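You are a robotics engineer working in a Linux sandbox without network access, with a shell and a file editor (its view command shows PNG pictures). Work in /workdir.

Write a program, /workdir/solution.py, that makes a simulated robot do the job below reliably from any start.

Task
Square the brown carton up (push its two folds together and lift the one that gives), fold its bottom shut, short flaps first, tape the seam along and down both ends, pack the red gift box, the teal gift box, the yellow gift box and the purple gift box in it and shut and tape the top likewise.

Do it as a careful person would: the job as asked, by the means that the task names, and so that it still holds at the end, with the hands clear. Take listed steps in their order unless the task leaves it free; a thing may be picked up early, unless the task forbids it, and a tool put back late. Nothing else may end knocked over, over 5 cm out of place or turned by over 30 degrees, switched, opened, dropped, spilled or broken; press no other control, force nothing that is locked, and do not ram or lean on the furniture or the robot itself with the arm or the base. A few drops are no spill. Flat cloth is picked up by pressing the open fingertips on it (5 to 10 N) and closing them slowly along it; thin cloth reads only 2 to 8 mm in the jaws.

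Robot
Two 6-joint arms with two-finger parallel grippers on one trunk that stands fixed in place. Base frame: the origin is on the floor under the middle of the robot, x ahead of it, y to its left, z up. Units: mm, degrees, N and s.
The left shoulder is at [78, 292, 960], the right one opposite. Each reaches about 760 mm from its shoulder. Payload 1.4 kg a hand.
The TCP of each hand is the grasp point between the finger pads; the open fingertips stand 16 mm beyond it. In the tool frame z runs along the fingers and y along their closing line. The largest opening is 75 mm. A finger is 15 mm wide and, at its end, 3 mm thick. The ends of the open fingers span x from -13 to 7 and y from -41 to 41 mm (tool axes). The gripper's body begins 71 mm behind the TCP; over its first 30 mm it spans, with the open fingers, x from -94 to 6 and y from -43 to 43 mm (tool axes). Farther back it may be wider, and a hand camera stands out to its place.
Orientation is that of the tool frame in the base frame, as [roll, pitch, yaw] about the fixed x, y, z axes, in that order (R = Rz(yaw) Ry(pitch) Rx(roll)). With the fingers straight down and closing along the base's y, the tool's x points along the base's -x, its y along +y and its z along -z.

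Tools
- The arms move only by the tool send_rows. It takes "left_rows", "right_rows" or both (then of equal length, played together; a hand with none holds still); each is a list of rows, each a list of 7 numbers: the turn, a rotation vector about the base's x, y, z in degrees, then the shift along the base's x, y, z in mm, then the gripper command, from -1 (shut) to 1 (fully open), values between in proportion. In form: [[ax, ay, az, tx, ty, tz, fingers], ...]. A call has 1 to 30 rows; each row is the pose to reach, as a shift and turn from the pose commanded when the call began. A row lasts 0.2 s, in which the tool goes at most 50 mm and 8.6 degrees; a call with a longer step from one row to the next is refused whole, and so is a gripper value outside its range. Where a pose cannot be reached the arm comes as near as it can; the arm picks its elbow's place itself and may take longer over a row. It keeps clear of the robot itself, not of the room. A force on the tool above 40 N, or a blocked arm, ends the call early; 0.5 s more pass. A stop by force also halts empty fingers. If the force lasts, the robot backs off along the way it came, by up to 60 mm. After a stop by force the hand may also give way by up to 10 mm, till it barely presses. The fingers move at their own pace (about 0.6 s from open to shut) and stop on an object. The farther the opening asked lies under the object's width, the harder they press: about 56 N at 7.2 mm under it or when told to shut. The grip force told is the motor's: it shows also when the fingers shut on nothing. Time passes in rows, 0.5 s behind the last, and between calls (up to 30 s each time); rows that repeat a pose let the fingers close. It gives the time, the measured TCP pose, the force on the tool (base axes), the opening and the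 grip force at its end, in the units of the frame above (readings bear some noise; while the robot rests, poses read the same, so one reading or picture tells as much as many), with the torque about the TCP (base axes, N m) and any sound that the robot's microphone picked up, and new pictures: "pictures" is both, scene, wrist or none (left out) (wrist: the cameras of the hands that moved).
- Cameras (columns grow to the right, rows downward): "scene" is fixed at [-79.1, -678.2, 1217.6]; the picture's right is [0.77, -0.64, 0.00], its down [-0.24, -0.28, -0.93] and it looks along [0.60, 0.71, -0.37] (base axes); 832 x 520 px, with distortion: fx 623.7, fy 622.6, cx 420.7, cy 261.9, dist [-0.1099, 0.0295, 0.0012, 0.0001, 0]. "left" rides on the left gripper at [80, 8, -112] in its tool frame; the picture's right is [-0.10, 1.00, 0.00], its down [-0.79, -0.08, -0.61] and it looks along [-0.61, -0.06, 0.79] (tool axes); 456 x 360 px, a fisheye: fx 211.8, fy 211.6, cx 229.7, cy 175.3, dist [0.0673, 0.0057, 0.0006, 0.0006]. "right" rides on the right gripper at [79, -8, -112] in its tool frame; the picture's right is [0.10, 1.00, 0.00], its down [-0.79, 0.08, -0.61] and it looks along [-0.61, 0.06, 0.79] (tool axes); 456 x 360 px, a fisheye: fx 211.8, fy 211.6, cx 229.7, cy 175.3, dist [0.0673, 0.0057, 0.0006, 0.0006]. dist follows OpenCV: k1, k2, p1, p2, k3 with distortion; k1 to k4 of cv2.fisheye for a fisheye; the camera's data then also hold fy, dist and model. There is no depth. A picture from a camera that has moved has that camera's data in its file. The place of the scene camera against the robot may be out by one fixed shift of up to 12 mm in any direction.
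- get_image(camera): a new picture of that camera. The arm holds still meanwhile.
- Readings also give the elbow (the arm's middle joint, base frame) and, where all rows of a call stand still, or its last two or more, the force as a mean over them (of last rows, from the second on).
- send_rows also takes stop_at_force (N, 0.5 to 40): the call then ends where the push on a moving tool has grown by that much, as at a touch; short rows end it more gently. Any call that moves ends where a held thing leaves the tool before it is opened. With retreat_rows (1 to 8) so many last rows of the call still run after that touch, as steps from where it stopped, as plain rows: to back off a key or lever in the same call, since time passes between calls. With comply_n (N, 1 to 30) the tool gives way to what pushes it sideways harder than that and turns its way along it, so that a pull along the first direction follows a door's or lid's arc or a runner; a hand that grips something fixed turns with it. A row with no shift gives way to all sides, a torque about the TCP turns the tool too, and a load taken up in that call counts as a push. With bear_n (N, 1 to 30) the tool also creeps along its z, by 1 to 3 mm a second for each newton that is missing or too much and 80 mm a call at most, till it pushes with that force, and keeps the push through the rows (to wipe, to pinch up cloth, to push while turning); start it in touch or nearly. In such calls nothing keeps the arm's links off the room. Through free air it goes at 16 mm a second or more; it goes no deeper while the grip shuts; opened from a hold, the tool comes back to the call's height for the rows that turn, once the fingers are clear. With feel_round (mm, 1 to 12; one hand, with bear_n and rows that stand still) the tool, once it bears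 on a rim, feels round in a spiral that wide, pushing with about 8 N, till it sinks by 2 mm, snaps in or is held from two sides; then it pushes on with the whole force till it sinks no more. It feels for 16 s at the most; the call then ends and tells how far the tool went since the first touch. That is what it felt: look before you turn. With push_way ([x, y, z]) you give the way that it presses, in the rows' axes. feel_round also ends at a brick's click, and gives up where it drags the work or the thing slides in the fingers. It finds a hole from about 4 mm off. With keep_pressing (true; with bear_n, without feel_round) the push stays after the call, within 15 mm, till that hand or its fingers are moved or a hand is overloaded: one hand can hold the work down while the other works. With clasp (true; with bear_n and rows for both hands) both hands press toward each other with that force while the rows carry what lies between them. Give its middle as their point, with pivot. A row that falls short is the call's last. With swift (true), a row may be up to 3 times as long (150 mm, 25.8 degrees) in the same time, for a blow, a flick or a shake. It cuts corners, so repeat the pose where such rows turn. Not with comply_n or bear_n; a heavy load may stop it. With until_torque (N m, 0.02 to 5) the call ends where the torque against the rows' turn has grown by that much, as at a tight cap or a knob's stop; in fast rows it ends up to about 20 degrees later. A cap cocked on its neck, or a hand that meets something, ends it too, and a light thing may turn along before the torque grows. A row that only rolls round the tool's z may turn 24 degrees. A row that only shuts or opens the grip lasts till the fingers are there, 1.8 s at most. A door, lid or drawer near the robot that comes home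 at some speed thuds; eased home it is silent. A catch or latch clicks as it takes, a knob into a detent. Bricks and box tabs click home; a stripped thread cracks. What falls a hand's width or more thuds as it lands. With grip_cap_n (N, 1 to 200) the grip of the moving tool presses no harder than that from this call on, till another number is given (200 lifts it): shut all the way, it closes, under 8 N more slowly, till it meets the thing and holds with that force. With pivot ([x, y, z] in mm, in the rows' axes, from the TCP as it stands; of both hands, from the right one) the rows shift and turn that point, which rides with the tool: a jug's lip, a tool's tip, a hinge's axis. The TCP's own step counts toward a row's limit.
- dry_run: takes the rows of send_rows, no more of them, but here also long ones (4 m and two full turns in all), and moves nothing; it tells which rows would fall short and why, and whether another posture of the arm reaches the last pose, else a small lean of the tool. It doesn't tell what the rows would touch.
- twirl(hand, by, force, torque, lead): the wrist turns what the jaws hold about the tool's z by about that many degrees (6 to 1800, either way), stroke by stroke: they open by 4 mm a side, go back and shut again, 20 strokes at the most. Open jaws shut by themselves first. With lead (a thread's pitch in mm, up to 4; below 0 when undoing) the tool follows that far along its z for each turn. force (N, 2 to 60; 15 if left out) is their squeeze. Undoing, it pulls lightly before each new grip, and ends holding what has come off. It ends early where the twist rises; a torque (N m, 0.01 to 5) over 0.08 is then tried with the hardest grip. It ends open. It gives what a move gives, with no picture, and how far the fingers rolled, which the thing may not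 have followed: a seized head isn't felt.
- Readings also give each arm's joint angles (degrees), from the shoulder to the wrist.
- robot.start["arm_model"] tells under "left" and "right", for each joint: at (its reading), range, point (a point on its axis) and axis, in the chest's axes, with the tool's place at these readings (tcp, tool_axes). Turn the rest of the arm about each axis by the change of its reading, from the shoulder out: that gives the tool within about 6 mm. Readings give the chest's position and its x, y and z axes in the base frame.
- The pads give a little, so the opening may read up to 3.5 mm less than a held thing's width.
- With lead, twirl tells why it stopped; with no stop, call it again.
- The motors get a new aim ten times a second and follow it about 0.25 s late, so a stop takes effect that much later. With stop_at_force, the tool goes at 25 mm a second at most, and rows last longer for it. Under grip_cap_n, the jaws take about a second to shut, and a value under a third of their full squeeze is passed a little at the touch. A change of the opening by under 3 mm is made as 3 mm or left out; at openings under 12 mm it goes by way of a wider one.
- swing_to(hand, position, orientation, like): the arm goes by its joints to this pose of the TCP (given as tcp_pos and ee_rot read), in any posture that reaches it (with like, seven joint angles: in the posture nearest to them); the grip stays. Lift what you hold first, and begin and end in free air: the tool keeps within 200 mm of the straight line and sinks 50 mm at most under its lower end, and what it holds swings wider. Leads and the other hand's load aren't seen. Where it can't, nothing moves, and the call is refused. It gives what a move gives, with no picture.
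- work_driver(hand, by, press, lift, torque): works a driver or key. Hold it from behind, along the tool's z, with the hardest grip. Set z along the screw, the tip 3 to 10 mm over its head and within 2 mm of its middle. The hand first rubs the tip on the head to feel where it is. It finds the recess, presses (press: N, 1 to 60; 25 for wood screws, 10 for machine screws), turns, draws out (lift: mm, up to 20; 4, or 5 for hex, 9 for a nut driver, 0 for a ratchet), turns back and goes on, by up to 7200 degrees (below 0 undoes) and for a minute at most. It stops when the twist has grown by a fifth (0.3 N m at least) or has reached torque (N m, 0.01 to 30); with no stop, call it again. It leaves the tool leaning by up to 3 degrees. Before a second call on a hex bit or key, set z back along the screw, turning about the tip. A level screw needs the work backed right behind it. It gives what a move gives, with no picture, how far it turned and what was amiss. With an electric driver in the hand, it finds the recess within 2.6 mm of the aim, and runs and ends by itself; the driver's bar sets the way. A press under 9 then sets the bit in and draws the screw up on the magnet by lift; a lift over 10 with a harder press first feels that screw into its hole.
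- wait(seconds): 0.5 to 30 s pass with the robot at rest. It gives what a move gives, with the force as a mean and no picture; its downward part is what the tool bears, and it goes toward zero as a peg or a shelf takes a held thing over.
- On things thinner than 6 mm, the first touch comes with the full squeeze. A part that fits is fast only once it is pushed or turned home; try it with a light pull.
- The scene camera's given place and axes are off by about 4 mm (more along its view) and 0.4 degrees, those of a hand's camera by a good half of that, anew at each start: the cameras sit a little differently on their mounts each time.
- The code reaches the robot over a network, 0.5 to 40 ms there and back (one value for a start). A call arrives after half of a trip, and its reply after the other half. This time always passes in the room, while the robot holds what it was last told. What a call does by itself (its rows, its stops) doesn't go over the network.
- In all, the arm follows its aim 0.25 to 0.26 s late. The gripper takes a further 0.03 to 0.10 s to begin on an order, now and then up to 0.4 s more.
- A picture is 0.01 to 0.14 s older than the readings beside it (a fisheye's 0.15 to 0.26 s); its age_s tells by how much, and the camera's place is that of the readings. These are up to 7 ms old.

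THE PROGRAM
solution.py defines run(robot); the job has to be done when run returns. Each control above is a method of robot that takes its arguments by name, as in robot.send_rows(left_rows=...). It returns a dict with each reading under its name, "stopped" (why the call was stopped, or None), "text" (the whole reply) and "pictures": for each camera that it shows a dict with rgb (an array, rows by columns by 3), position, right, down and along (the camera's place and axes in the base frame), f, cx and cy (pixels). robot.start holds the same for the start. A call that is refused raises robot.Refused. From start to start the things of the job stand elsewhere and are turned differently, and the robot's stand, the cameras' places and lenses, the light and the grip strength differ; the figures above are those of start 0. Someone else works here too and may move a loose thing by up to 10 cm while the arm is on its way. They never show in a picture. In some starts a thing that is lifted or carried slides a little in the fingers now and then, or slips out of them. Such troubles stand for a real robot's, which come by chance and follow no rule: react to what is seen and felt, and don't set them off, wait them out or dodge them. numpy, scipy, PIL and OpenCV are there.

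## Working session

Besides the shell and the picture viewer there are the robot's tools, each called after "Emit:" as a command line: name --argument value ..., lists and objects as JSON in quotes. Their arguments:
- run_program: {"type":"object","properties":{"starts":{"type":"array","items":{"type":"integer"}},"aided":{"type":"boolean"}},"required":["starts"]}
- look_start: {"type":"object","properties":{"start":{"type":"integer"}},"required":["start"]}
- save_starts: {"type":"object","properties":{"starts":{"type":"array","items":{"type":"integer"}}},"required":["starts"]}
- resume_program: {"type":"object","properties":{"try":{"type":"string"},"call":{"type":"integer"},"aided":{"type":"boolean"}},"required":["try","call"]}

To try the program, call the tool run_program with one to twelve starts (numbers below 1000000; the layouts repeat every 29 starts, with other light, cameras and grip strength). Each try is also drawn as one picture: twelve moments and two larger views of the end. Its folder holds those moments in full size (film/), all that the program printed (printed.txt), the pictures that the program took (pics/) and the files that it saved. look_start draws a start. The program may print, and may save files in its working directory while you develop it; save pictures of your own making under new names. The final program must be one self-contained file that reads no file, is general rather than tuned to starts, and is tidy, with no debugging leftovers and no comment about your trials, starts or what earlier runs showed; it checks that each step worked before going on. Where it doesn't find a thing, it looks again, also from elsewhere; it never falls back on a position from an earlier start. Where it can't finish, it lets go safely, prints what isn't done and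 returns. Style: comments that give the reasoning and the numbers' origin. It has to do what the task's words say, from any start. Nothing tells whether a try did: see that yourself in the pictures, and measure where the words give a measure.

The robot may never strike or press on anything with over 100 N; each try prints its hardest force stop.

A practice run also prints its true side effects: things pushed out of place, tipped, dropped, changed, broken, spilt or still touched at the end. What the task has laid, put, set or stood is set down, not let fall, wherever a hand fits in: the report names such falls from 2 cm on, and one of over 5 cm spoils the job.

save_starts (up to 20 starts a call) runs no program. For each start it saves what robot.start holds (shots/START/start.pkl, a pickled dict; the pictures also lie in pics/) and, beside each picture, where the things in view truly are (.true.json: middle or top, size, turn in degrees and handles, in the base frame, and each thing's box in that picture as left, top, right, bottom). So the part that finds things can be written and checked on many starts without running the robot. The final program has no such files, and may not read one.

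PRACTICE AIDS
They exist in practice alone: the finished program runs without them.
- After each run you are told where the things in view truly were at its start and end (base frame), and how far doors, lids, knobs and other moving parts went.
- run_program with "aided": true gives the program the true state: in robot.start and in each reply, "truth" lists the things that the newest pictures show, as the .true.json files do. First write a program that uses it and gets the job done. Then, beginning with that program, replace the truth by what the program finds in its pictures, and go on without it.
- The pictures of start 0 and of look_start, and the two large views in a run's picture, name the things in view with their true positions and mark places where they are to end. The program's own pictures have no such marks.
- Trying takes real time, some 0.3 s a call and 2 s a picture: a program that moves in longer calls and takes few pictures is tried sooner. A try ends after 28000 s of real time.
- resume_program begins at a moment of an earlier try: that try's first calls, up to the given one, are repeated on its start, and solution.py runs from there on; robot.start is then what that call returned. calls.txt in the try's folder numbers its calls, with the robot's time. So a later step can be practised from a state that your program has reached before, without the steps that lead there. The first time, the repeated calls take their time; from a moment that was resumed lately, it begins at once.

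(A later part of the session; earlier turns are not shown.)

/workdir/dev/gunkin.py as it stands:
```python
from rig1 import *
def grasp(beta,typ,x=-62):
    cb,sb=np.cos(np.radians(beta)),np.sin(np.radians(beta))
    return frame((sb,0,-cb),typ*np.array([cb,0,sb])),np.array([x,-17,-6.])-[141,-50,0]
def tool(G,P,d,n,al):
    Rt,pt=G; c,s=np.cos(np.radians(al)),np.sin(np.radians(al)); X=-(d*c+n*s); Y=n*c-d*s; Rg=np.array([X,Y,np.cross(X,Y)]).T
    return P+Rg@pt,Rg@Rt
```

```bash
cd /workdir; cat dev/base.py dev/kin.py dev/rig0.py
```

```text
import numpy as np, cv2, json, pickle
from scipy.spatial.transform import Rotation as Rot
def Rx(a): a=np.radians(a); c,s=np.cos(a),np.sin(a); return np.array([[1,0,0],[0,c,-s],[0,s,c]])
def Ry(a): a=np.radians(a); c,s=np.cos(a),np.sin(a); return np.array([[c,0,s],[0,1,0],[-s,0,c]])
def Rz(a): a=np.radians(a); c,s=np.cos(a),np.sin(a); return np.array([[c,-s,0],[s,c,0],[0,0,1]])
def rpy(e): return Rz(e[2])@Ry(e[1])@Rx(e[0])
def camR(c):
    R=np.array([c['right'],c['down'],c['along']],float).T
    u,_,v=np.linalg.svd(R); return u@v
def project(c,P,R=None,p=None):
    R=camR(c) if R is None else R; p=np.array(c['position']) if p is None else p
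    X=(np.asarray(P,float)-p)@R; d=c['dist']
    if c['model']=='fisheye':
        r=np.hypot(X[...,0],X[...,1])+1e-9; t=np.arctan2(r,X[...,2]); t2=t*t
        s=t*(1+t2*(d[0]+t2*(d[1]+t2*(d[2]+t2*d[3]))))/r
        x,y=X[...,0]*s,X[...,1]*s
    else:
        a,b=X[...,0]/X[...,2],X[...,1]/X[...,2]; r2=a*a+b*b; k=1+r2*(d[0]+r2*(d[1]+r2*d[4]))
        x=a*k+2*d[2]*a*b+d[3]*(r2+2*a*a); y=b*k+d[2]*(r2+2*b*b)+2*d[3]*a*b
    return np.stack([c['f']*x+c['cx'],c['fy']*y+c['cy']],-1)
def rays(c,uv,R=None):
    R=camR(c) if R is None else R
    uv=np.asarray(uv,float); x=(uv[...,0]-c['cx'])/c['f']; y=(uv[...,1]-c['cy'])/c['fy']; d=c['dist']
    if c['model']=='fisheye':
        td=np.hypot(x,y)+1e-9; t=td.copy()
        for _ in range(12):
            t2=t*t; t=td/(1+t2*(d[0]+t2*(d[1]+t2*(d[2]+t2*d[3]))))
        v=np.stack([x/td*np.sin(t),y/td*np.sin(t),np.cos(t)],-1)
    else:
        a,b=x.copy(),y.copy()
        for _ in range(10):
            r2=a*a+b*b; k=1+r2*(d[0]+r2*(d[1]+r2*d[4]))
            a,b=(x-2*d[2]*a*b-d[3]*(r2+2*a*a))/k,(y-d[2]*(r2+2*b*b)-2*d[3]*a*b)/k
        v=np.stack([a,b,np.ones_like(a)],-1); v/=np.linalg.norm(v,axis=-1,keepdims=True)
    return v@R.T
def on_plane(c,uv,z,R=None,p=None):
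    p=np.array(c['position']) if p is None else p
    v=rays(c,uv,R); return p+v*((z-p[2])/v[...,2])[...,None]
def ortho(c,z,x0,x1,y0,y1,s=1.0,img=None):
    "top view: image up = +x, left = +y"
    xs=np.arange(x1,x0,-1/s); ys=np.arange(y1,y0,-1/s)
    P=np.stack(np.broadcast_arrays(xs[:,None],ys[None,:],z),-1)
    uv=project(c,P).astype(np.float32)
    return cv2.remap(c['rgb'] if img is None else img,uv[...,0],uv[...,1],cv2.INTER_CUBIC)
def load_start(i):
    d=pickle.load(open(f'/workdir/shots/{i}/start.pkl','rb')); T={}
    for c in ['scene','left','right']:
        for t in json.load(open(f'/workdir/shots/{i}/pics/000_{c}.true.json'))['things']: T[t['name']]=t
    return d,T
def load_pic(path):
    c=json.load(open(path[:-4]+'.json')); c['rgb']=cv2.imread(path)[...,::-1].copy(); return c
def save(name,rgb): cv2.imwrite('/workdir/dev/'+name,np.ascontiguousarray(rgb[...,::-1]))
from base import *
SIDE={'left':-1,'right':1}
QLO=np.array([-148,-88,2,-88,2,-118.]); QHI=np.array([173,118,175,88,178,118.])
TCP=np.array([44.,0,166.])
def chain(h,q):
    s=SIDE[h]; R=Rz(s*q[0]); p=np.array([60,-300*s,960.]); P=[p]; A=[s*R[:,2]]
    p=p+R@[20.26,0,0]; P.append(p); A.append(R[:,1])
    R=R@Ry(q[1]); p=p+R@[0,0,264]; P.append(p); A.append(R[:,1])
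    R=R@Ry(q[2]); p=p+R@[-60,0,245]; P.append(p); A.append(R[:,1])
    R=R@Ry(q[3]); p=p+R@[.25,0,74.26]; P.append(p); A.append(s*R[:,0])
    R=R@Rx(s*(q[4]-90))@Rz(s*q[5]); P.append(p); A.append(s*R[:,2])
    return np.array(P),np.array(A),p+R@TCP,R
def fk(h,q): return chain(h,q)[2:]
def ik(h,p,R):
    s=SIDE[h]; c=np.asarray(p)-R@TCP-[60,-300*s,960.]
    a=np.degrees(np.arctan2(c[1],c[0])); M=Rz(-a)@R
    b=-np.degrees(np.arcsin(np.clip(M[1,2],-1,1))); t=np.degrees(np.arctan2(M[0,2],M[2,2])); g=np.degrees(np.arctan2(M[1,0],M[1,1]))
    t=(t+70)%360-70
    w=Rz(-a)@c-Ry(t)@[.25,0,74.26]-[20.26,0,0]; d=np.hypot(w[0],w[2]); l1,l2=264,np.hypot(60,245)
    ce=(d*d-l1*l1-l2*l2)/(2*l1*l2)
    e=np.arccos(np.clip(ce,-1,1)); q2=np.degrees(np.arctan2(w[0],w[2])-np.arctan2(l2*np.sin(e),l1+l2*np.cos(e)))
    q3=np.degrees(e+np.arctan2(60,245))
    q=np.array([s*a,q2,q3,t-q2-q3,90+s*b,s*g])
    return q,min((q-QLO).min(),(QHI-q).min(),(l1+l2-d)/2)
def joints(r,h): return np.array(r[h+'_joint angles'])[[0,1,3,4,5,6]]
DOWN=np.diag([-1.,1,-1])
def rv(R): return Rot.from_matrix(R).as_rotvec(degrees=True)
def ex(v): return Rot.from_rotvec(v,degrees=True).as_matrix()
def frame(z,x):
    z=np.array(z,float); z/=np.linalg.norm(z); x=np.array(x,float); x-=z*(x@z); x/=np.linalg.norm(x)
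    return np.array([x,np.cross(z,x),z]).T
from kin import *
import time
np.set_printoptions(precision=1,suppress=True,linewidth=200)
class Rig:
    def __init__(s,robot):
        s.robot=robot; s.r=robot.start; s.log=[robot.start]; s.T={}; s.note(robot.start)
        s.cmd={h:s.read(h) for h in SIDE}; s.g={h:(-1 if s.r[h+'_grip_force']>10 else min(1,max(-1,s.r[h+'_opening']/37.5-1))) for h in SIDE}
    def note(s,r):
        for t in r.get('truth',[]): s.T[t['name']]=t
    def read(s,h): return np.array(s.r[h+'_tcp_pos']),rpy(s.r[h+'_ee_rot'])
    def move(s,step=30,turn=7,hold=1,pictures='none',**kw):
        paths={h:kw.pop(h) for h in SIDE if h in kw}
        paths={h:(v if isinstance(v,list) else [v]) for h,v in paths.items()}
        N=max(len(v) for v in paths.values()); seq={h:[] for h in paths}; cur={h:(*s.cmd[h],s.g[h]) for h in paths}
        for k in range(N):
            nx={}
            for h,v in paths.items():
                w=v[min(k,len(v)-1)]; nx[h]=(np.array(w[0],float),w[1],w[2] if len(w)>2 else cur[h][2])
            n=max(1,*[int(np.ceil(max(np.linalg.norm(nx[h][0]-cur[h][0])/step,np.linalg.norm(rv(nx[h][1]@cur[h][1].T))/turn))) for h in paths])
            for h in paths:
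                a,b=cur[h],nx[h]; w=rv(b[1]@a[1].T)
                seq[h]+=[(a[0]+(b[0]-a[0])*f,ex(w*f)@a[1],b[2]) for f in np.arange(1,n+1)/n]
            cur=nx
        for h in seq: seq[h]+=[seq[h][-1]]*hold
        n=len(seq[h])
        for i in range(0,n,30):
            args={h+'_rows':[[*rv(R@s.cmd[h][1].T).tolist(),*(p-s.cmd[h][0]).tolist(),float(g)] for p,R,g in seq[h][i:i+30]] for h in seq}
            r=s.robot.send_rows(**args,pictures=pictures if i+30>=n else 'none',**kw); s.r=r; s.note(r); s.log.append(r)
            for h in seq:
                e=seq[h][min(i+30,n)-1]; s.cmd[h]=e[:2]; s.g[h]=e[2]
            for k in r:
                if 'out of reach' in k: s.dump(); raise Exception(k+r[k])
            if r['stopped']:
                print('STOPPED',r['stopped'])
                for h in seq: s.cmd[h]=s.read(h)
                break
        s.keep()
        return r
    def key(s): return '/workdir/dev/states/'+'_'.join(map(str,[s.r['clock'],*s.r['right_tcp_pos'],*s.r['left_tcp_pos']]))
    def keep(s): pickle.dump((s.cmd,s.g,getattr(s,'corr',None)),open(s.key(),'wb'))
    def dump(s): pickle.dump(s.log,open('log.pkl','wb'))
```

```bash
cd /workdir; cat dev/rig1.py dev/plan.py
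```

```text
import os
os.environ['OMP_NUM_THREADS']=os.environ['OPENBLAS_NUM_THREADS']='1'
from rig0 import *
import calfit
from scipy.optimize import least_squares
_out=None
KP=np.array([80,80,80,10,10,10.])
I=lambda v:'('+','.join(str(int(round(x))) for x in v)+')'
def say(*a):
    global _out
    if _out is None: _out=open('say.txt','w')
    print(*a,file=_out,flush=True)
from plan import *
_w=unit(np.random.default_rng(0).normal(size=(4000,3)))*(np.linspace(0,1,4000)**.6*30)[:,None]; EASE=Rot.from_rotvec(_w,degrees=True).as_matrix()
class Rig1(Rig):
    easy=True; gun=False; n0=0; point={'left':np.array([0,0,16.]),'right':np.array([0,0,16.])}
    def loc(s,p): return p
    def at(s,h): p,R=s.pose(h); return p+R@s.point[h]
    def force(s,h):
        q=joints(s.r,h); P,A,pt,Rt=chain(h,q); J=np.cross(A,pt+Rt@s.point[h]-P)/1000; w=1/np.array([.7,.7,.7,.06,.06,.06]); tau=np.radians(ik(h,*s.cmd[h])[0]-q)*KP
        return np.linalg.lstsq(J*w[:,None],tau*w,rcond=None)[0]
    "true-frame rig, calibrated against the truth"
    def __init__(s,robot,tag):
        s.cal={h:np.zeros(15) for h in SIDE}; s.corr={h:np.zeros(6) for h in SIDE}; s.calfile=f'/workdir/dev/cal_{tag}.pkl'
        super().__init__(robot)
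        if os.path.exists(s.calfile): s.cal=pickle.load(open(s.calfile,'rb'))
        if s.r['clock']>0:
            me=np.array(s.key().split('/')[-1].split('_'),float); F=[(abs(np.array(f.split('_'),float)-me).max(),f) for f in os.listdir('/workdir/dev/states')]
            if min(F)[0]>2: say('NO STATE')
            else: s.cmd,s.g,s.corr=pickle.load(open('/workdir/dev/states/'+min(F)[1],'rb')); say('state restored')
        s.aim={h:s.pose(h) for h in SIDE}
    def to_true(s,h,p,R):
        x=s.cal[h]; p,R=fk(h,ik(h,p,R)[0]+x[:6]); return p+x[12:15],R
    def to_read(s,h,p,R,F=None):
        x=s.cal[h]
        if s.easy:
            at=np.array(p,float)+R@s.point[h]; G=EASE@R; qq,mm,_=ikv(h,at-G@s.point[h]-x[12:15],G); qq=qq-x[:6]+s.corr[h]; mm=np.minimum(mm,np.minimum(qq-QLO,QHI-qq).min(-1)); k=np.argmax(mm>(4 if F is None else 8))
            if k: R=G[k]; p=at-R@s.point[h]; say('eased',h,np.linalg.norm(rv(EASE[k])).round())
        q,m=ik(h,np.array(p,float)-x[12:15],R)
        if F is not None:
            P,A,pt,Rt=chain(h,q); at=pt+Rt@s.point[h]; q=q+np.degrees(np.cross(A,at-P)@np.array(F,float)/1000/KP)
        q=q-x[:6]+s.corr[h]
        m=min(m,(q-QLO).min(),(QHI-q).min())
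        if m<1: raise Exception(f'unreachable {h} {np.array(p)} {q} {m}')
        return fk(h,q)
    def pose(s,h): return s.to_true(h,*s.read(h))
    def go(s,**kw):
        for h in SIDE:
            if h in kw:
                v=kw[h] if isinstance(kw[h],list) else [kw[h]]
                kw[h]=[(*s.to_read(h,w[0],w[1],*w[3:]),*w[2:3]) for w in v]
        r=s.move(**kw)
        s.aim={h:s.to_true(h,*s.cmd[h]) for h in SIDE}
        say(len(s.log)-1+s.n0,r['clock'],*[f"{h[0]}{I(s.loc(s.at(h)))} F{I(-np.array(r[h+'_ft_force']))} o{r[h+'_opening']:.0f}" for h in SIDE if h in kw],r['stopped'] or '',[l for l in r['text'].split('\n') if 'sound' in l or 'heard' in l] or '')
        return r
    def joint(s,pictures='none',hold=1,**kw):
        "free move, straight in joint space"
        P={}
        for h,w in kw.items():
            s.corr[h]=np.zeros(6)
            a=ik(h,*s.cmd[h])[0]; b=ik(h,*s.to_read(h,w[0],w[1]))[0]; P[h]=(a,b,w[2:])
        n=max(2,*[int(max(abs(b-a).max()/6,np.linalg.norm(fk(h,a)[0]-fk(h,b)[0])/25))+1 for h,(a,b,_) in P.items()])
        ez,s.easy=s.easy,False
        r=s.go(**{h:[(*s.to_true(h,*fk(h,a+(b-a)*k/n)),*e) for k in range(1,n+1)] for h,(a,b,e) in P.items()},step=45,turn=8,pictures=pictures,hold=hold); s.easy=ez; return r
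    def settle(s,n=2,**kw):
        for k in range(n):
            for h,w in kw.items(): s.corr[h]=s.corr[h]+.9*(ik(h,w[0]-s.cal[h][12:15],w[1])[0]-s.cal[h][:6]-ik(h,*s.read(h))[0])
            s.go(**kw)
    def track(s,gain=.8,**kw):
        "go, then learn the remaining error for the next move"
        r=s.go(**kw)
        for h in SIDE:
            if h in kw:
                w=kw[h][-1] if isinstance(kw[h],list) else kw[h]; e=ik(h,w[0]-s.cal[h][12:15],w[1])[0]-s.cal[h][:6]-ik(h,*s.read(h))[0]
                s.corr[h]=s.corr[h]+gain*e; say('      err',h[0],I(s.at(h)-w[0]-w[1]@s.point[h]),np.linalg.norm(rv(s.pose(h)[1]@w[1].T)).round(1))
        return r
    def look(s,*cams):
        for c in cams or ('scene','left','right'):
            r=s.robot.get_image(camera=c); s.note(r); s.log.append(r)
        s.state(r)
    def state(s,r):
        say('   ',' '.join(sorted(''.join(w[0] for w in t['name'].split()[2:]).upper().replace('F','f',0)+(f"={t['now']}" if 'now' in t else f"{np.array(t.get('centre',t.get('top'))).astype(int)}y{t.get('yaw')}t{t.get('tilt')}") for t in r.get('truth',[]) if ('carton' in t['name'] and 'inside' not in t['name']) or ('gun' in t['name'] and s.gun))))
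    def carton0(s):
        T={n:np.array(t.get('pivot',t.get('centre',t.get('top')))) for n,t in s.T.items()}
        d=T['brown carton back bottom flap']-T['brown carton front bottom flap']+T['brown carton back wall']-T['brown carton left wall']
        R=Rz(np.degrees(np.arctan2(d[1],d[0]))); return T['brown carton inside']*[1,1,0],R
    def calibrate(s):
        o,Rc=s.carton0(); C=o+Rc@[75,45,750]
        P,D=calfit.samples(calfit.OUT); P=P@Rc.T+o; D=D@Rc.T
        rng=np.random.default_rng(1)
        for h,other in (('right','left'),('left','right')):
            sg=SIDE[h]; s.move(**{other:([300,380*sg,1000],DOWN)}); V=[]
            while len(V)<7:
                R=Rz(rng.uniform(-60,60))@Ry(rng.uniform(-35,15))@Rx(rng.uniform(-30,30))@DOWN@Rz(rng.uniform(-70,70))
                look=R@[-.4,0,.92]; cam=C-look*rng.uniform(270,380)
                p=cam-R@[79,0,-112]; q,m=ik(h,p,R)
                if m<4 or p[2]<850 or cam[2]<880 or p[0]>620 or q[2]>135: continue
                a=s.cmd[h]; w=rv(R@a[1].T)
                if min(ik(h,a[0]+(p-a[0])*f,ex(w*f)@a[1])[1] for f in np.linspace(.1,1,10))<1: continue
                r=s.move(**{h:(p,R)},pictures='wrist',hold=3); c=r['pictures'][h]; pt,Rt=s.read(h)
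                _,_,(Pp,m,n,e)=calfit.fit(c,P,D,camR(c),np.array(c['position']))
                V.append((joints(r,h),c,Pp,m,n,Rt.T@camR(c),Rt.T@(c['position']-pt)))
            def res(x):
                out=[]
                for q,c,Pp,m,n,Rc_,pc in V:
                    p,R=fk(h,q+x[:6]); p=p+x[12:15]
                    out.append(((project(c,Pp,R@Rc_@ex(x[9:12]),p+R@(pc+x[6:9]))-m)*n).sum(1))
                return np.r_[np.concatenate(out),x/np.r_[[4]*6,[1.5]*3,[.25]*3,[15]*3]*3]
            r=least_squares(res,np.zeros(15),loss='soft_l1',f_scale=.5); s.cal[h]=r.x; say(h,r.x,np.median(abs(r.fun)))
            s.move(**{h:([300,-300*sg,1000],DOWN)})
        pickle.dump(s.cal,open(s.calfile,'wb'))
TIP=np.array([0,0,16.])
def tip(p,R,*g): return (np.array(p,float)-R@TIP,R,*g)
def view(g,h,target,look,dist,pix=(230,110),zmin=830,pictures='wrist'):
    look=np.array(look,float); look/=np.linalg.norm(look); cam=np.array(target)-look*dist; best=(-1e9,)
    c=g.log[0]['pictures'][h]; r0=g.log[0]; Rt=rpy(r0[h+'_ee_rot']); pc=Rt.T@(c['position']-np.array(r0[h+'_tcp_pos']))
    for px in (pix,(150,130),(310,130),(230,60),(230,160)):
        v=Rt.T@rays(c,np.array(px,float))
        for a in range(0,360,10):
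            R=ex(look*a)@frame(look,(-1,0.01,-.5))@frame(v,(1,0,0)).T; p=cam-R@pc; m=ik(h,p,R)[1]
            sc=min(m,12)-abs((a+180)%360-180)/20-(0 if px==pix else 4)
            if p[2]>zmin and m>5 and sc>best[0]: best=(sc,p,R)
    if len(best)==1: say('no view',target,look); return
    return g.joint(**{h:best[1:]},pictures=pictures,hold=3)
from plan import *
Z=np.array([0,0,1.])
def obstacles(T,gun=None,skip=()):
    O=[Box((700,0,640),np.eye(3),(1000,3000,200),'table'),Box((50,0,865),np.eye(3),(250,870,90),'plate'),Box((400,530,1000),np.eye(3),(2000,200,2000),'wall')]
    for n,t in T.items():
        if ('gift' in n or 'board' in n) and n not in skip and 'size' in t and 'centre' in t: O.append(Box(t['centre'],Rz(t['yaw']),t['size'],n))
    if gun is not None:
        c,R=np.array([*gun[:2],777.]),Rz(gun[2])
        O+=[Box(c+R@[-94,-16,0],R,(118,24,36),'handle'),Box(c+R@[125,-40,0],R,(60,50,58),'head')]+[Box(c+R@[20,6,0],R@Rz(a),(100,48,58),'roll') for a in (0,45,90,135)]
    return O
def other_body(g,h):
    p,R=g.aim[h]; return body(h,p,R,0)[:2]
CAMP={'left':np.array([80,8,-112.]),'right':np.array([79,-8,-112.])}
def view(g,h,target,look,dist,O=None,pictures='wrist',up=45):
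    "camera at target-look*dist, target about `up` deg above the picture's middle"
    look=unit(look); cam=np.array(target)-look*dist; ax=np.array([np.sin(np.radians(up-37.5)),0,np.cos(np.radians(up-37.5))])
    R,*e=choose(h,[cam],lambda G:ang(G@ax,look)**2/100,O or obstacles({}),opening=75,point=CAMP[h],skip=0,want=25)
    if e[1]<10 or e[2]<3: say('no view',target,look,e); return
    p,R0=g.pose(h)
    if p[2]<880: g.go(**{h:(p+[0,0,880-p[2]],R0)})
    q=cam-R@CAMP[h]
    if q[2]<880: 
        try: g.joint(**{h:(q+[0,0,880-q[2]],R)})
        except Exception: return
    return g.joint(**{h:(q,R)},pictures=pictures,hold=3)
def carton_pose(g):
    "front wall centre and its axes, from the truth"
    T={n[13:]:np.array(t.get('pivot',t.get('centre',t.get('top')))) for n,t in g.T.items() if 'carton' in n}; t=g.T['brown carton inside']
    R=Rz(t['yaw']); return np.array([*t['top'][:2],0])+R@[0,44.7,0],R
def turns(Ra,Rb,n): w=rv(Rb@Ra.T); return [ex(w*k/n)@Ra for k in range(1,n+1)]
sind=lambda a:np.sin(np.radians(a)); cosd=lambda a:np.cos(np.radians(a))
from kin import *
def unit(v): v=np.array(v,float); return v/np.linalg.norm(v,axis=-1,keepdims=True)
def ikv(h,p,R):
    "vectorised ik: joints, margin (deg), and the elbow / J4 / J5 places"
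    s=SIDE[h]; base=np.array([60,-300*s,960.]); c=p-R@TCP-base
    a=np.arctan2(c[...,1],c[...,0]); ca,sa=np.cos(a),np.sin(a)
    M0=ca[...,None]*R[...,0,:]+sa[...,None]*R[...,1,:]; M1=ca[...,None]*R[...,1,:]-sa[...,None]*R[...,0,:]
    b=-np.arcsin(np.clip(M1[...,2],-1,1)); t=(np.arctan2(M0[...,2],R[...,2,2])+1.2)%(2*np.pi)-1.2; g=np.arctan2(M1[...,0],M1[...,1])
    wx=np.hypot(c[...,0],c[...,1])-74.26*np.sin(t)-.25*np.cos(t)-20.26; wz=c[...,2]-74.26*np.cos(t)+.25*np.sin(t)
    d=np.hypot(wx,wz); l1,l2=264,np.hypot(60,245); e=np.arccos(np.clip((d*d-l1*l1-l2*l2)/(2*l1*l2),-1,1))
    q2=np.arctan2(wx,wz)-np.arctan2(l2*np.sin(e),l1+l2*np.cos(e)); q3=e+np.arctan2(60,245)
    q=np.degrees(np.stack([s*a,q2,q3,t-q2-q3,np.pi/2+s*b,s*g],-1))
    m=np.minimum(np.minimum(q-QLO,QHI-q).min(-1),(l1+l2-d)/2)
    at=lambda r,z:base+np.stack([ca*r,sa*r,z],-1)
    return q,m,(at(20.26+l1*np.sin(q2),l1*np.cos(q2)),at(20.26+wx,wz),base+c,np.stack([ca*np.cos(t),sa*np.cos(t),-np.sin(t)],-1))
def hand_balls(h,opening):
    B=[]
    for z,x0,t in ((13,-6,3),(4,-12,4),(-6,-19,7),(-16,-27,10),(-29,-37,16),(-42,-50,22),(-57,-78,25)):
        r=max(t/2,3); xs=np.linspace(x0,6-r,max(1,int((6-r-x0)/max(r*1.3,7))+1+(z<10)))
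        B+=[(x,s*(opening/2+t/2),z,r) for x in xs for s in (-1,1)]
    B+=[(x,y,-78,11) for x in (-84,-64,-44,-24,-4) for y in (-34,0,34)]+[(-82,0,-96,14)]
    B+=[(-44,0,z,31) for z in (-108,-137,-166)]+[(5,0,-130,12),(30,0,-135,12),(55,0,-135,12),(86,-8*SIDE[h],-120,20)]
    return np.array(B,float)
def body(h,p,R,opening,held=None):
    "balls (centres, radii) of hand and forearm for one or many poses; also joints and margin"
    q,m,(el,j4,j5,ax)=ikv(h,p,R); B=hand_balls(h,opening)
    if held is not None: B=np.vstack([B,held])
    C=p[...,None,:]+np.einsum('...ij,kj->...ki',R,B[:,:3])
    arm=np.stack([j5-ax*72,j5-ax*40,(j5+j4)/2,j4]+[j4+(el-j4)*f for f in (.2,.4,.6,.8,1)],-2)
    return np.concatenate([C,arm],-2),np.r_[B[:,3],35,33,33,36,[34]*4,42],q,m
class Box:
    def __init__(s,c,R,size,name=''): s.c=np.array(c,float); s.R=R; s.h=np.array(size,float)/2; s.name=name
    def dist(s,P):
        d=np.abs((P-s.c)@s.R)-s.h; return np.linalg.norm(np.maximum(d,0),axis=-1)+np.minimum(d.max(-1),0)
def clearance(C,r,obst,skip=0):
    out=np.full(C.shape[:-2],1e3)
    for o in obst: out=np.minimum(out,(o.dist(C[...,skip:,:])-r[skip:]).min(-1))
    return out
def _grid():
    k=np.arange(900)+.5; z=-1+k/900*1.25; a=k*2.39996; Z=np.c_[np.sqrt(1-z*z)*np.cos(a),np.sqrt(1-z*z)*np.sin(a),z]
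    return np.array([frame(v,(-1,0,-1.01))@Rz(g) for v in Z for g in range(0,360,12)])
GRID=_grid()
TIP=np.array([0,0,16.])
def choose(h,path,prefer,obst=(),opening=0,point=TIP,skip=12,want=12,other=None,keep=1500,verbose=None):
    """path: points, or (point, turn) pairs. prefer(R)->cost. returns best orientation, cost, clearance, margin"""
    path=[w if isinstance(w,tuple) else (w,np.eye(3)) for w in path]; G=GRID
    for rnd in range(2):
        cost=prefer(G); marg=np.full(len(G),99.)
        for p,T in path: R=T@G; marg=np.minimum(marg,ikv(h,p-R@point,R)[1])
        cost=cost+np.maximum(0,14-marg)**2/20+1e3*(marg<5); i=np.argsort(cost)[:keep]; G,cost,marg=G[i],cost[i],marg[i]; cl=np.full(len(G),99.)
        for p,T in path:
            R=T@G; C,r,_,_=body(h,p-R@point,R,opening); cl=np.minimum(cl,clearance(C,r,obst,skip))
            if other is not None: cl=np.minimum(cl,(np.linalg.norm(C[:,::2,None]-other[0][::2],axis=-1)-r[::2,None]-other[1][::2]).min((1,2))-10)
        cost=cost+np.maximum(0,want-cl)**2/10; k=cost.argmin(); best=(G[k],cost[k],cl[k],marg[k])
        G=Rot.from_rotvec(np.random.default_rng(0).normal(0,4,(300,3))*(np.arange(300)>0)[:,None],degrees=True).as_matrix()@G[k]
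    return best
def ang(a,b): return np.degrees(np.arccos(np.clip((a*unit(b)).sum(-1),-1,1)))
def candidates(h,path,prefer,obst,opening=0,point=TIP,skip=12,want=12,keep=3000,top=250):
    path=[w if isinstance(w,tuple) else (w,np.eye(3)) for w in path]; G=GRID; cost=prefer(G); marg=np.full(len(G),99.)
    for p,T,*_ in path: R=T@G; marg=np.minimum(marg,ikv(h,p-R@point,R)[1])
    cost=cost+np.maximum(0,14-marg)**2/20+1e3*(marg<5); i=np.argsort(cost)[:keep]; G,cost,marg=G[i],cost[i],marg[i]; cl=np.full(len(G),99.)
    for p,T,*near in path:
        R=T@G; C,r,_,_=body(h,p-R@point,R,opening); cl=np.minimum(cl,clearance(C,r,obst,skip))
        if near: cl=np.minimum(cl,want+2*clearance(C,r,near))
    cost=cost+np.maximum(0,want-cl)**2/10; i=np.argsort(cost)[:top]
    return G[i],cost[i],C[i],r
def pair(A,B,want=22):
    "candidates of two hands -> the best two that keep apart at the last point of their paths"
    ia,ib=[np.flatnonzero(X[3]>=8)[::1] for X in (A,B)]; a=A[2][:,ia].astype('f4'); b=B[2][:,ib].astype('f4'); m=a.mean((0,1)); a=a-m; b=(b-m).reshape(-1,3); rr=A[3][ia][:,None,None]+B[3][ib]; best=(1e9,)
    for i in range(len(a)):
        if A[1][i]+B[1][0]>best[0]: break
        d=np.sqrt(np.maximum((a[i]**2).sum(1)[:,None]+(b**2).sum(1)-2*a[i]@b.T,0)).reshape(len(ia),-1,len(ib))-rr; d=d.min((0,2))
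        c=A[1][i]+B[1]+np.maximum(0,want-d)**2/10; j=c.argmin()
        if c[j]<best[0]: best=(c[j],A[0][i],B[0][j],d[j])
    return best
def apart(A,B):
    "least gap between two sets of balls, each (centres, radii), for leading axes alike"
    return (np.linalg.norm(A[0][...,:,None,:]-B[0][...,None,:,:],axis=-1)-A[1][:,None]-B[1]).min((-1,-2))
def pair(A,B,want=22):
    "A, B: (orientations, costs, balls[candidate, step], radii)"
    i,j=np.unravel_index(np.argsort(A[1][:,None]+B[1],axis=None),(len(A[1]),len(B[1]))); best=(1e9,); ia,ib=A[3]>=8,B[3]>=8
    for a,b in zip(i[:4000],j[:4000]):
        c=A[1][a]+B[1][b]
        if c>best[0]: break
        d=apart((A[2][a][:,ia],A[3][ia]),(B[2][b][:,ib],B[3][ib])).min(); c+=max(0,want-d)**2/10
        if c<best[0]: best=(c,A[0][a],B[0][b],d)
    return best
```

```bash
cd /workdir; cat dev/job.py; cat solution.py
```

```text
from rig1 import *
def box_pose(g):
    "centre and axes (U, V bottom->top, W front->back) from the truth"
    T={n[13:]:np.array(t.get('centre',t.get('top'))) for n,t in g.T.items() if n.startswith('brown carton')}
    P={n[13:]:np.array(t['pivot']) for n,t in g.T.items() if n.startswith('brown carton') and 'pivot' in t}
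    C=(T['left wall']+T['right wall'])/2; U=unit(T['right wall']-T['left wall']); W=T['back wall']-T['']; W=unit(W-U*(W@U))
    return C,np.array([U,np.cross(W,U),W]).T
def roll(g,C,U,a,b,dest,O,N=3,off=(-33,-25),tm=50,looks=(15,30,45,60,75,90)):
    "a: half height now, b: half height after; tips the top away from the robot. off: clasp point ahead of / above the centre"
    F=np.cross(Z,U); T=lambda t:ex(-U*t); Rb=np.array([U,F,Z]).T; e0=np.r_[C[:2],740]+F*b; e1=np.r_[dest,740]-F*a
    axle=lambda t:e0+(e1-e0)*np.clip((t-10)/55,0,1)+T(t)@(F*(off[0]-b)+Z*(off[1]+a))
    R={}
    for h,s in SIDE.items():
        path=[(axle(t)+s*U*115,T(t*tm/90)) for t in (0,30,60,90)]+[(axle(90)+s*U*140,T(tm)),(axle(0)+s*U*135,T(0))]
        wall=[Box(axle(45),Rb,(227,400,400))]
        R[h],*e=choose(h,path,lambda G:(ang(G[:,:,2],-s*U)-42)**2/100,O+wall,want=8); say(tm,h,(Rb.T@R[h]).T[[0,2]].round(2).tolist(),np.round(e))
    half=116; at=lambda t,out,dz=0,f=None:{h:tip(axle(t)+s*U*(half+out)+Z*dz,T(t*tm/90)@R[h],-1,*([] if f is None else [-s*U*N+f])) for h,s in SIDE.items()}
    seq=lambda L:{h:[w[h] for w in L] for h in SIDE}
    g.joint(**at(0,25,80)); g.go(**at(0,18),step=15); g.settle(1,**at(0,18)); g.go(**at(0,-3),step=4,hold=2); half=(g.at('right')-g.at('left'))@U/2; say('half',half); g.go(**at(0,0,0,0*Z),step=5,hold=2); g.look('scene'); t0=0
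    for t1 in looks:
        g.go(**seq([at(t,0,0,.3*Z) for t in np.linspace(t0,t1,2+(t1-t0)//10)[1:]]),step=8,turn=4); g.look('scene'); t0=t1
    g.go(**at(90,0,-3),step=3); g.go(**at(90,25),step=8); g.look('scene')
    return at
def carton_boxes(C,B,short=(0,0),long=(0,0),far=0):
    "B: length, towards the open end, across. Flap angles at the open end (- side, + side); far: angle of those at the other end"
    U,A,N=B.T; out={}
    for name,n,t,off,wide,hi,angles in (('short',U,N,111.75,150,46.7,short),('long',N,U,76.75,220,50.7,long)):
        for s,a in zip((-1,1),angles):
            out['wall',name,s]=Box(C+s*off*n,np.array([t,A,n]).T,(wide+7,2*hi,3.5))
            for e,b in ((1,a),(-1,far)):
                d=e*A*cosd(b)-s*n*sind(b); out[e,name,s]=Box(C+s*off*n+e*A*hi+d*38.2,np.array([t,d,np.cross(t,d)]).T,(wide-6,76.4,3.5))
    return out
def stand(g,C,U,b,dest,O,h='right',H0=15,H1=72):
    "lying box -> standing, by its upper long flap. b: centre to far end"
    F=np.cross(Z,U); T=lambda t:ex(-U*t); Rb=np.array([U,F,Z]).T; e0=np.r_[C[:2],740]+F*b; e1=np.r_[dest,740]-F*78.5; tm=H1-10
    def way(t,u0,R0,dz=0):
        f=min(t/tm,1); H=T(H0+(H1-H0)*f); lift=10*np.sin(np.pi*f)**.5 if 0<f<1 else 0
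        return e0+(e1-e0)*f*f*(3-2*f)+Z*(lift+dz)+T(t)@Rb@[u0,-50.7-b,155.25]+H@F*-58,H@R0
    def score(u0,R0):
        W=[way(t,u0,R0) for t in (0,20,40,tm,75,90)]; W+=[(W[0][0]-T(H0)@F*40-12*Z,W[0][1]),(W[-1][0]-W[-1][1][:,2]*35,W[-1][1])]
        P,r,q,m=body(h,np.array([w[0] for w in W]),np.array([w[1] for w in W]),10); K=carton_boxes(C,np.array([U,-F,Z]).T); Pb,rb,_,_=body(h,np.array([W[0][0]-12*Z,W[-2][0]]),np.array([W[0][1]]*2),38)
        return min(m.min(),clearance(P,r,O).min(),15,clearance(Pb,rb,[K[k] for k in K if k!=(1,'long',1)]).min(),clearance(Pb,rb,[K[1,'long',1]],len(rb)-28).min())
    sc,u0,psi,fl=max((score(u0,Rb@frame((sind(psi),cosd(psi),0),(fl,0,0)))-abs(psi)/20-abs(u0)/20,u0,psi,fl) for u0 in (-30,0,30) for psi in range(-50,51,10) for fl in (1,-1)); say(sc,u0,psi,fl)
    R0=Rb@frame((sind(psi),cosd(psi),0),(fl,0,0)); p,R=way(0,u0,R0); g.point=dict(g.point,**{h:np.zeros(3)}); g.easy=False
    p=p-Z*12; pre=(p-T(H0)@F*40,R,0)
    g.joint(**{h:(pre[0]+Z*60-F*10,R,0)}); g.go(**{h:[(pre[0]-F*10,R,0),pre]}); g.settle(1,**{h:pre}); g.go(**{h:(p,R,0)},step=10); g.go(**{h:(*way(0,u0,R0),-1)},hold=6,grip_cap_n=20); g.look('scene'); t0=0
    for t1 in (30,tm,76,90):
        g.go(**{h:[way(t,u0,R0,-3*(t>tm)) for t in np.linspace(t0,t1,5)[1:]]},step=12,turn=4); g.look('scene'); t0=t1
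    p,R=way(90,u0,R0); g.go(**{h:(p+F*10,R,0)},hold=4); g.go(**{h:(p+F*10-R[:,2]*35,R,0)},step=10); g.look('scene'); g.easy=True; g.point=dict(g.point,**{h:TIP})
def iron(d,pitch=46): return frame(d*cosd(pitch)-Z*sind(pitch),Z)
def standing(g):
    t=g.T['brown carton inside']; return np.array([*t['top'][:2],t['top'][2]-45]),Rz(t['yaw'])[:,0]
def shut(g,C,U,O):
    N=np.cross(Z,U); B=np.array([U,Z,N]).T; K=carton_boxes(C,B); P=lambda u,n,z:C+U*u+N*n+Z*(46.7+z); g.loc=lambda p:np.array([U,N,Z])@(p-P(0,0,0))
    show=lambda R,e:say((np.array([U,N,Z])@R).T[[0,2]].round(2).tolist(),np.round(e))
    arc=lambda s,t,out=4,r=54,n=5:P(s*(111.75-r*sind(t)+out*cosd(t)),n,r*cosd(t)+out*sind(t))
    push=lambda s,t:-(s*U*cosd(t)+Z*sind(t))*4.2*min(t/52,1)
    Rl,*e=choose('left',[arc(-1,t) for t in (0,60,100)]+[arc(-1,0,25)],lambda G:(ang(G[:,:,2],-Z+U*.9))**2/100,O+[Box(C+U*130+Z*200,B,(300,800,600)),K[1,'long',1],K[1,'long',-1],K['wall','short',-1]],want=12); show(Rl,e)
    at=lambda t,out=4,dz=0:dict(right=tip(arc(1,t,out)+Z*dz,iron(Rz(-24+t/8)@-U,56),-1,push(1,t)),left=tip(arc(-1,t,out)+Z*dz,Rl,-1,push(-1,t)))
    seq=lambda L:{h:[w[h] for w in L] for h in L[0]}
    g.joint(**at(0,30,70)); g.easy=False; g.track(**at(0,25),step=20)
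    for a,b in ((0,45),(45,80),(80,100)): g.track(.4,**seq([at(t) for t in np.linspace(a,b,4)]),step=10)
    g.look('scene')
    g.go(right=[tip(arc(1,70)+Z*5,iron(Rz(-15)@-U,54)),tip(P(45,15,68),iron(Rz(-15)@-U,50))],step=15); g.track(right=tip(P(-35,20,62),iron(Rz(-5)@-U,50)),step=20); g.look('scene')
    down=lambda t:tip(P(111.75-76.4*sind(t)-90,20,76.4*cosd(t)-3),iron(-U,50),-1,-Z*(4+3*(t>85)))
    g.track(.5,right=[down(t) for t in (50,60,70,80)],step=10); g.track(.5,right=down(93),step=10); g.look('scene')
    g.corr['left']=np.zeros(6); g.easy=True; g.go(left=tip(arc(-1,90)+Z*110-U*40,Rl),step=20); g.easy=False; g.track(.5,right=down(93)); g.look('scene')
    larc=lambda s,t,u,out=4,r=62:P(u,s*(76.75-r*sind(t)+out*cosd(t)),4+r*cosd(t)+out*sind(t)); lpush=lambda s,t:-(s*N*cosd(t)+Z*sind(t))*5*min(t/52,1)
    Rb,*e=choose('left',[larc(-1,t,-30,o) for t,o in ((0,20),(0,3),(50,3),(92,3))],lambda G:(ang(G[:,:,2],-Z+U*.6+N*.6))**2/100,O+[K[1,'long',-1]],want=6,skip=4); show(Rb,e)
    front=lambda t:tip(larc(-1,t,-30),Rb,-1,lpush(-1,t))
    g.easy=True; g.joint(left=tip(larc(-1,0,-30,22)+Z*55,Rb)); g.track(left=tip(larc(-1,0,-30,18),Rb),step=15); g.easy=False
    for t in (15,30,45): g.track(.4,left=front(t),right=down(93),step=8); g.look('scene')
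    g.track(.4,right=tip(P(-10,30,100),iron(Rz(-15)@-U,48)),left=front(58),step=15); g.look('scene')
    for t in (78,92): g.track(.4,left=front(t),step=8)
    g.look('scene')

seq=lambda L:{h:[w[h] for w in L] for h in L[0]}
class Top:
    def __init__(s,g,C,U):
        s.C,s.U,s.N=C,U,np.cross(Z,U); s.B=np.array([U,Z,s.N]).T; s.K=carton_boxes(C,s.B); s.M=np.array([U,s.N,Z]); g.loc=lambda p:s.M@(p-s.P(0,0,0))
    def P(s,u,n,z): return s.C+s.U*u+s.N*n+Z*(46.7+z)
    def show(s,R,e): say((s.M@R).T[[0,2]].round(2).tolist(),np.round(e))
def fold_short(g,C,U,O,turn=.2):
    b=Top(g,C,U); N=b.N; K=b.K; R={}
    arc=lambda s,t,out=4,r=54:b.P(s*(111.75-r*sind(t)+out*cosd(t)),0,r*cosd(t)+out*sind(t)); push=lambda s,t:-(s*U*cosd(t)+Z*sind(t))*4.5*min(t/15,1)
    for h,s in SIDE.items():
        path=[(arc(s,t,o),ex(N*s*-t*turn)) for t,o in ((0,25),(0,4),(60,4),(100,4),(140,4))]
        R[h],*e=choose(h,path,lambda G:(ang(G[:,:,2],-Z-s*U*.9))**2/100+ang(G[:,:,0],s*U-Z*.9)**2/1000,O+[Box(C-s*U*150+Z*200,b.B,(300,800,600)),K[1,'long',1],K[1,'long',-1],K['wall','short',s]],want=12); b.show(R[h],e)
    at=lambda t,out=4,dz=0,f=1:{h:tip(arc(s,t,out)+Z*dz,ex(-N*s*t*turn)@R[h],-1,push(s,t)*f) for h,s in SIDE.items()}
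    g.easy=True; g.joint(**at(0,30,70)); g.easy=False; g.track(**at(0,25),step=20)
    for a,c in ((0,45),(45,90),(90,125),(125,140),(140,145)): g.track(.5,**seq([at(t) for t in np.linspace(a,c,4)]),step=10); g.look('scene')
    g.robot.wait(seconds=10); g.n0+=1; g.look('scene'); g.corr={h:np.zeros(6) for h in SIDE}
    g.go(**seq([at(t,f=0) for t in (120,90,70)]),step=12); g.easy=True; g.go(**at(60,4,75,0)); g.look('scene')
def fold_one(g,b,h,u,O,hold,stops=(20,45,70,92),r=58,mid=None):
    s=SIDE[h]; N,U=b.N,b.U; o=[k for k in SIDE if k!=h][0]
    arc=lambda t,out=4:b.P(u,s*(76.75-r*sind(t)+out*cosd(t)),4+r*cosd(t)+out*sind(t)); push=lambda t:-(s*N*cosd(t)+Z*sind(t))*5.5*min(t/15,1)
    R,*e=choose(h,[arc(t,d) for t,d in ((0,25),(0,4),(45,4),(90,4))],lambda G:(ang(G[:,:,2],-Z-s*U*.6-s*N*.4))**2/100+ang(G[:,:,0],(-1,0,-.5))**2/1000,O+[Box(b.C,b.B,(227,101,157))],want=15,other=other_body(g,o),keep=3000); b.show(R,e)
    at=lambda t,out=4,dz=0,f=1,F=0*Z:tip(arc(t,out)+Z*dz,R,-1,push(t)*f+F)
    g.easy=True; g.joint(**{h:at(0,40,60)}); g.track(**{h:at(0,36)},step=20); g.easy=False; a=0
    for c in stops: g.track(.4,**{h:[at(t) for t in np.linspace(a,c,3)]},step=10); g.look('scene'); a=c
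    return at
def fold_long(g,C,U,O):
    b=Top(g,C,U); R=iron(Rz(-12)@-U,52); g.easy=False; g.point={h:TIP for h in SIDE}
    g.easy=True; g.joint(right=tip(b.P(55,10,100),R,-1)); g.easy=False; g.track(right=tip(b.P(50,28,20),R),step=15); g.go(right=tip(b.P(50,28,6),R,-1,-14*Z),step=6); g.look('scene')
    L=fold_one(g,b,'left',-10,O,None); g.go(left=L(90,F=-8*Z),step=8)
    g.corr['right']=np.zeros(6); g.easy=True; g.go(right=[tip(b.P(50,28,20),R),tip(b.P(60,10,110),R)],step=15)
    Rr=fold_one(g,b,'right',45,O,None)
    g.go(right=Rr(92),hold=25); g.look('scene'); g.corr={h:np.zeros(6) for h in SIDE}
    g.go(left=[L(t,f=0) for t in (90,70,45)],right=[Rr(t,f=0) for t in (90,70,45)],step=12); g.easy=True; g.go(left=L(35,15,60,0),right=Rr(35,15,60,0)); g.look('scene')
from gunkin import grasp,tool
GA=grasp(0,-1,-85); GB=grasp(12,1,-47)
def lying(gun,G,turn):
    c=np.array([*gun[:2],777.])+Rz(gun[2])@[36.5,7.5,0]; Rg=Rz(gun[2]+turn); return c+Rg@(G[1]+[104.5,-57.5,0]),Rg@G[0]
def take_gun(g,gun,turn=40):
    g.point=dict(g.point,right=np.zeros(3)); g.easy=False; g.gun=True; g.loc=lambda p:p
    p,R=lying(gun,GA,0); g.joint(right=(p+120*Z,R,.3)); g.track(right=(p+50*Z,R)); g.track(right=(p+4*Z,R),step=12)
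    g.go(right=(p+2*Z,R,-1),hold=5,grip_cap_n=200); g.go(right=(p+2*Z,R,-1,2.5*Z),step=8)
    g.go(right=[(lying(gun,GA,a)[0]+2*Z,lying(gun,GA,a)[1],-1,2.5*Z) for a in np.linspace(0,turn,5)],turn=4); p,R=lying(gun,GA,turn)
    g.go(right=(p,R,-1),step=5); g.go(right=(p,R,.3),hold=3); g.go(right=(p+80*Z,R,.3)); g.look('right')
    t=g.T.get('red tape gun',{'centre':gun,'yaw':gun[2]+turn}); p,R=lying((*t['centre'][:2],t['yaw']),GB,0)
    g.joint(right=(p+70*Z,R,.3)); g.track(right=(p+45*Z,R,.3)); g.track(right=(p,R,.3),step=12); g.track(right=(p,R,.3))
    g.go(right=(p,R,-1),hold=5); g.go(right=(p+40*Z,R,-1,4.5*Z),step=8); g.go(right=(p+200*Z,R,-1,4.5*Z),step=20); g.look('right')

RIDGE0=np.array([[x,y,16.] for x in (-8,7) for y in (-3,3)]); RIDGE=unit(np.array([[x,y,z] for x,z in ((-33,-20),(7,-20)) for y in (-11,11)])-RIDGE0)
def ramp(G,inward):
    "slope of the fingers' lowest ridge, seen along the flap's edge"
    D=np.einsum('...ij,kj->...ki',G,RIDGE); return np.degrees(np.arctan2(D[...,2],D@inward))
class Long:
    def __init__(s,g,b,h,u,beta=42,reach=24): s.g,s.b,s.h,s.u,s.beta,s.reach=g,b,h,u,beta,reach; s.s=SIDE[h]; s.inw=-s.s*b.N
    def place(s,t,up=0):
        e=min(s.beta,90-t); r=76.4
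        return s.b.P(s.u,s.s*76.75,4)+s.inw*(r*sind(t)-s.reach*cosd(e)-1.75*cosd(t))+Z*(r*cosd(t)-s.reach*sind(e)+1.75*sind(t)+up)-s.inw*min(up,25)*.6
    def force(s,t):
        a=np.interp(t,(0,45,65,90),(s.beta-10,30,20,0)); r=np.interp(t,(80-s.beta,90-s.beta),(76.4,76.4-s.reach))
        return (s.inw*sind(a)-Z*cosd(a))*(380+1.5*t)/r/sind(a+t)
    def cands(s,O):
        b=s.b; path=[]
        for t,up in ((0,40),(0,0),(30,0),(60,0),(90,0)):
            K=carton_boxes(b.C,b.B,(90,90),(t,t)); path.append((s.place(t,up),[K[1,'long',1],K[1,'long',-1],Box(b.C,b.B,(227,101,157))]))
        G=GRID; cost=(ramp(G,s.inw).min(-1)-s.beta)**2/20+np.maximum(0,G[:,:,2]@b.U*s.s+.4)**2*30+np.maximum(0,.2-G[:,:,0]@b.U*s.s)**2*30; marg=np.min([ikv(s.h,p-G@TIP,G)[1] for p,_ in path],0)
        cost=cost+np.maximum(0,18-marg)**2/20+1e3*(marg<8); i=np.argsort(cost)[:1000]; G,cost=G[i],cost[i]; cl=99
        Cs=[]
        for p,K in path: C,r,_,_=body(s.h,p-G@TIP,G,0); Cs.append(C); cl=np.minimum(cl,np.minimum(clearance(C,r,O),clearance(C,r,K,len(r)-31)))
        cost=cost+np.maximum(0,18-cl)**2/10; i=np.argsort(cost)[:200]; return G[i],cost[i],np.stack(Cs,1)[i],r
    def use(s,R): s.R=R; e=ramp(R,s.inw); s.beta=e.min(); s.pt=RIDGE0[e.argmin()]; s.b.show(R,e)
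    def at(s,t,up=0,f=1,F=0*Z): return (s.place(t,up)-s.R@s.pt,s.R,-1,s.force(t)*f+F)
def fold_long(g,C,U,O):
    b=Top(g,C,U); L={h:Long(g,b,h,s*5) for h,s in SIDE.items()}; A=[L[h].cands(O) for h in SIDE]; c,Rl,Rr,d=pair(*A,want=25); say(c,d,A[0][1][0],A[1][1][0])
    L['left'].use(Rl); L['right'].use(Rr); g.point={h:L[h].pt for h in SIDE}; at=lambda *a,**k:{h:L[h].at(*a,**k) for h in SIDE}
    g.easy=True; g.joint(**at(0,60,0)); g.easy=False; g.track(**at(0,25,0),step=15); g.track(**at(0,12,0),step=15); g.look('scene')
    g.go(**at(0,0,.7),step=8); g.look('scene'); a=0
    for c in (15,30,50,70,92): g.track(.4,**seq([at(t) for t in np.linspace(a,c,3)[1:]]),step=8); g.look('scene'); a=c
    g.go(**at(92,F=-3*Z),hold=28); g.look('scene'); g.corr={h:np.zeros(6) for h in SIDE}
    g.go(**seq([at(t,f=.2) for t in (90,70,45)]),step=12); g.easy=True; g.go(**at(35,50,0)); g.look('scene')
def holder(g,b,u,O):
    "left open gripper over the seam"
    best=[]
    for pitch in range(35,90,5):
        for s in (1,-1):
            R=frame(b.U*cosd(pitch)-Z*sind(pitch),-s*b.U); W=np.array([b.P(u,0,z)-R@TIP for z in (5,30,60)]); C,r,q,m=body('left',W,np.array([R]*3),75)
            best.append((min(m.min(),7)+min(clearance(C,r,O+[Box(b.C,b.B,(227,101,157))],30).min(),15)+pitch/20,pitch,s,R))
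    sc,pitch,s,R=max(best,key=lambda e:e[0]); say('holder',sc,pitch,s); return R
def hold_down(g,b,u,R,F=18):
    g.point=dict(g.point,left=TIP); g.easy=True; g.joint(left=tip(b.P(u,0,95),R,1)); g.easy=False; g.track(left=tip(b.P(u,0,65),R,1),step=15)
    for z,o,f in ((45,.9,8),(30,.4,12),(15,.1,15),(4,-.1,F)): g.go(left=tip(b.P(u,0,z),R,o,-f*Z),step=8); g.look('scene')
def standing(g):
    a,b=[np.array(g.T[f'brown carton {s} wall']['centre']) for s in ('left','right')]; return (a+b)/2,unit((b-a)*[1,1,0])
class Hy:
    "hybrid: Cartesian offset learnt across the normal"
    def __init__(s,g): s.g=g; s.off={h:np.zeros(3) for h in SIDE}
    def go(s,gain=.7,step=6,**kw):
        g=s.g; r=g.go(**{h:[(w[0]+s.off[h],*w[1:]) for w in W] for h,(W,n) in kw.items()},step=step)
        for h,(W,n) in kw.items(): e=W[-1][0]+W[-1][1]@g.point[h]-g.at(h); s.off[h]=s.off[h]+gain*(e-n*(e@n))
        return r
import sys; sys.path.insert(0,'/workdir/dev')
from job import *
def run(robot):
    g=Rig1(robot,20); g.n0=178; g.look('scene'); g.gun=True; g.easy=False
    C,U=np.array([499.,-109,866]),Rz(-80)[:,0]
    b=Top(g,C,U); g.point=dict(left=TIP,right=GB[0].T@-GB[1]); H=Hy(g)
    gun=lambda u,z,ph,F=0*Z:(*tool(GB,b.P(u,0,z),-U,Z,90-ph),-1,F+4.5*Z)
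    def look(): g.look('scene'); say('      F',b.M@g.force('right')-4.3*Z)
    def step(*a,n=Z,**k): H.go(right=([gun(*a)],n),**k); look()
    g.joint(left=([190,345,1000],DOWN,-1)); say(apart(body('left',*g.pose('left'),0)[:2],body('right',*gun(-150,-5,56)[:2],20)[:2]))
    step(-104,18,55,-6*Z); step(-108,20,55,-1*Z)
    for u,z in ((-135,18),(-150,-5),(-140,-40),(-132,-52)): step(u,z,56,n=0*Z)
    step(-124,-52,56,n=U); step(-124,-52,56,2*U,n=U)
    for ph in (46,38,30,22): step(-130,-52,ph,n=U)
    g.go(right=[gun(-160,-50,40),gun(-150,50,40),gun(-50,60,20)],step=10); g.joint(right=gun(170,60,0)); g.look('scene')
    view(g,'left',b.P(-113,0,-30),U*.8+b.N*.2-Z*.5,220,obstacles(g.T)+[Box(C,b.B,(227,110,157))])
    g.dump()
```

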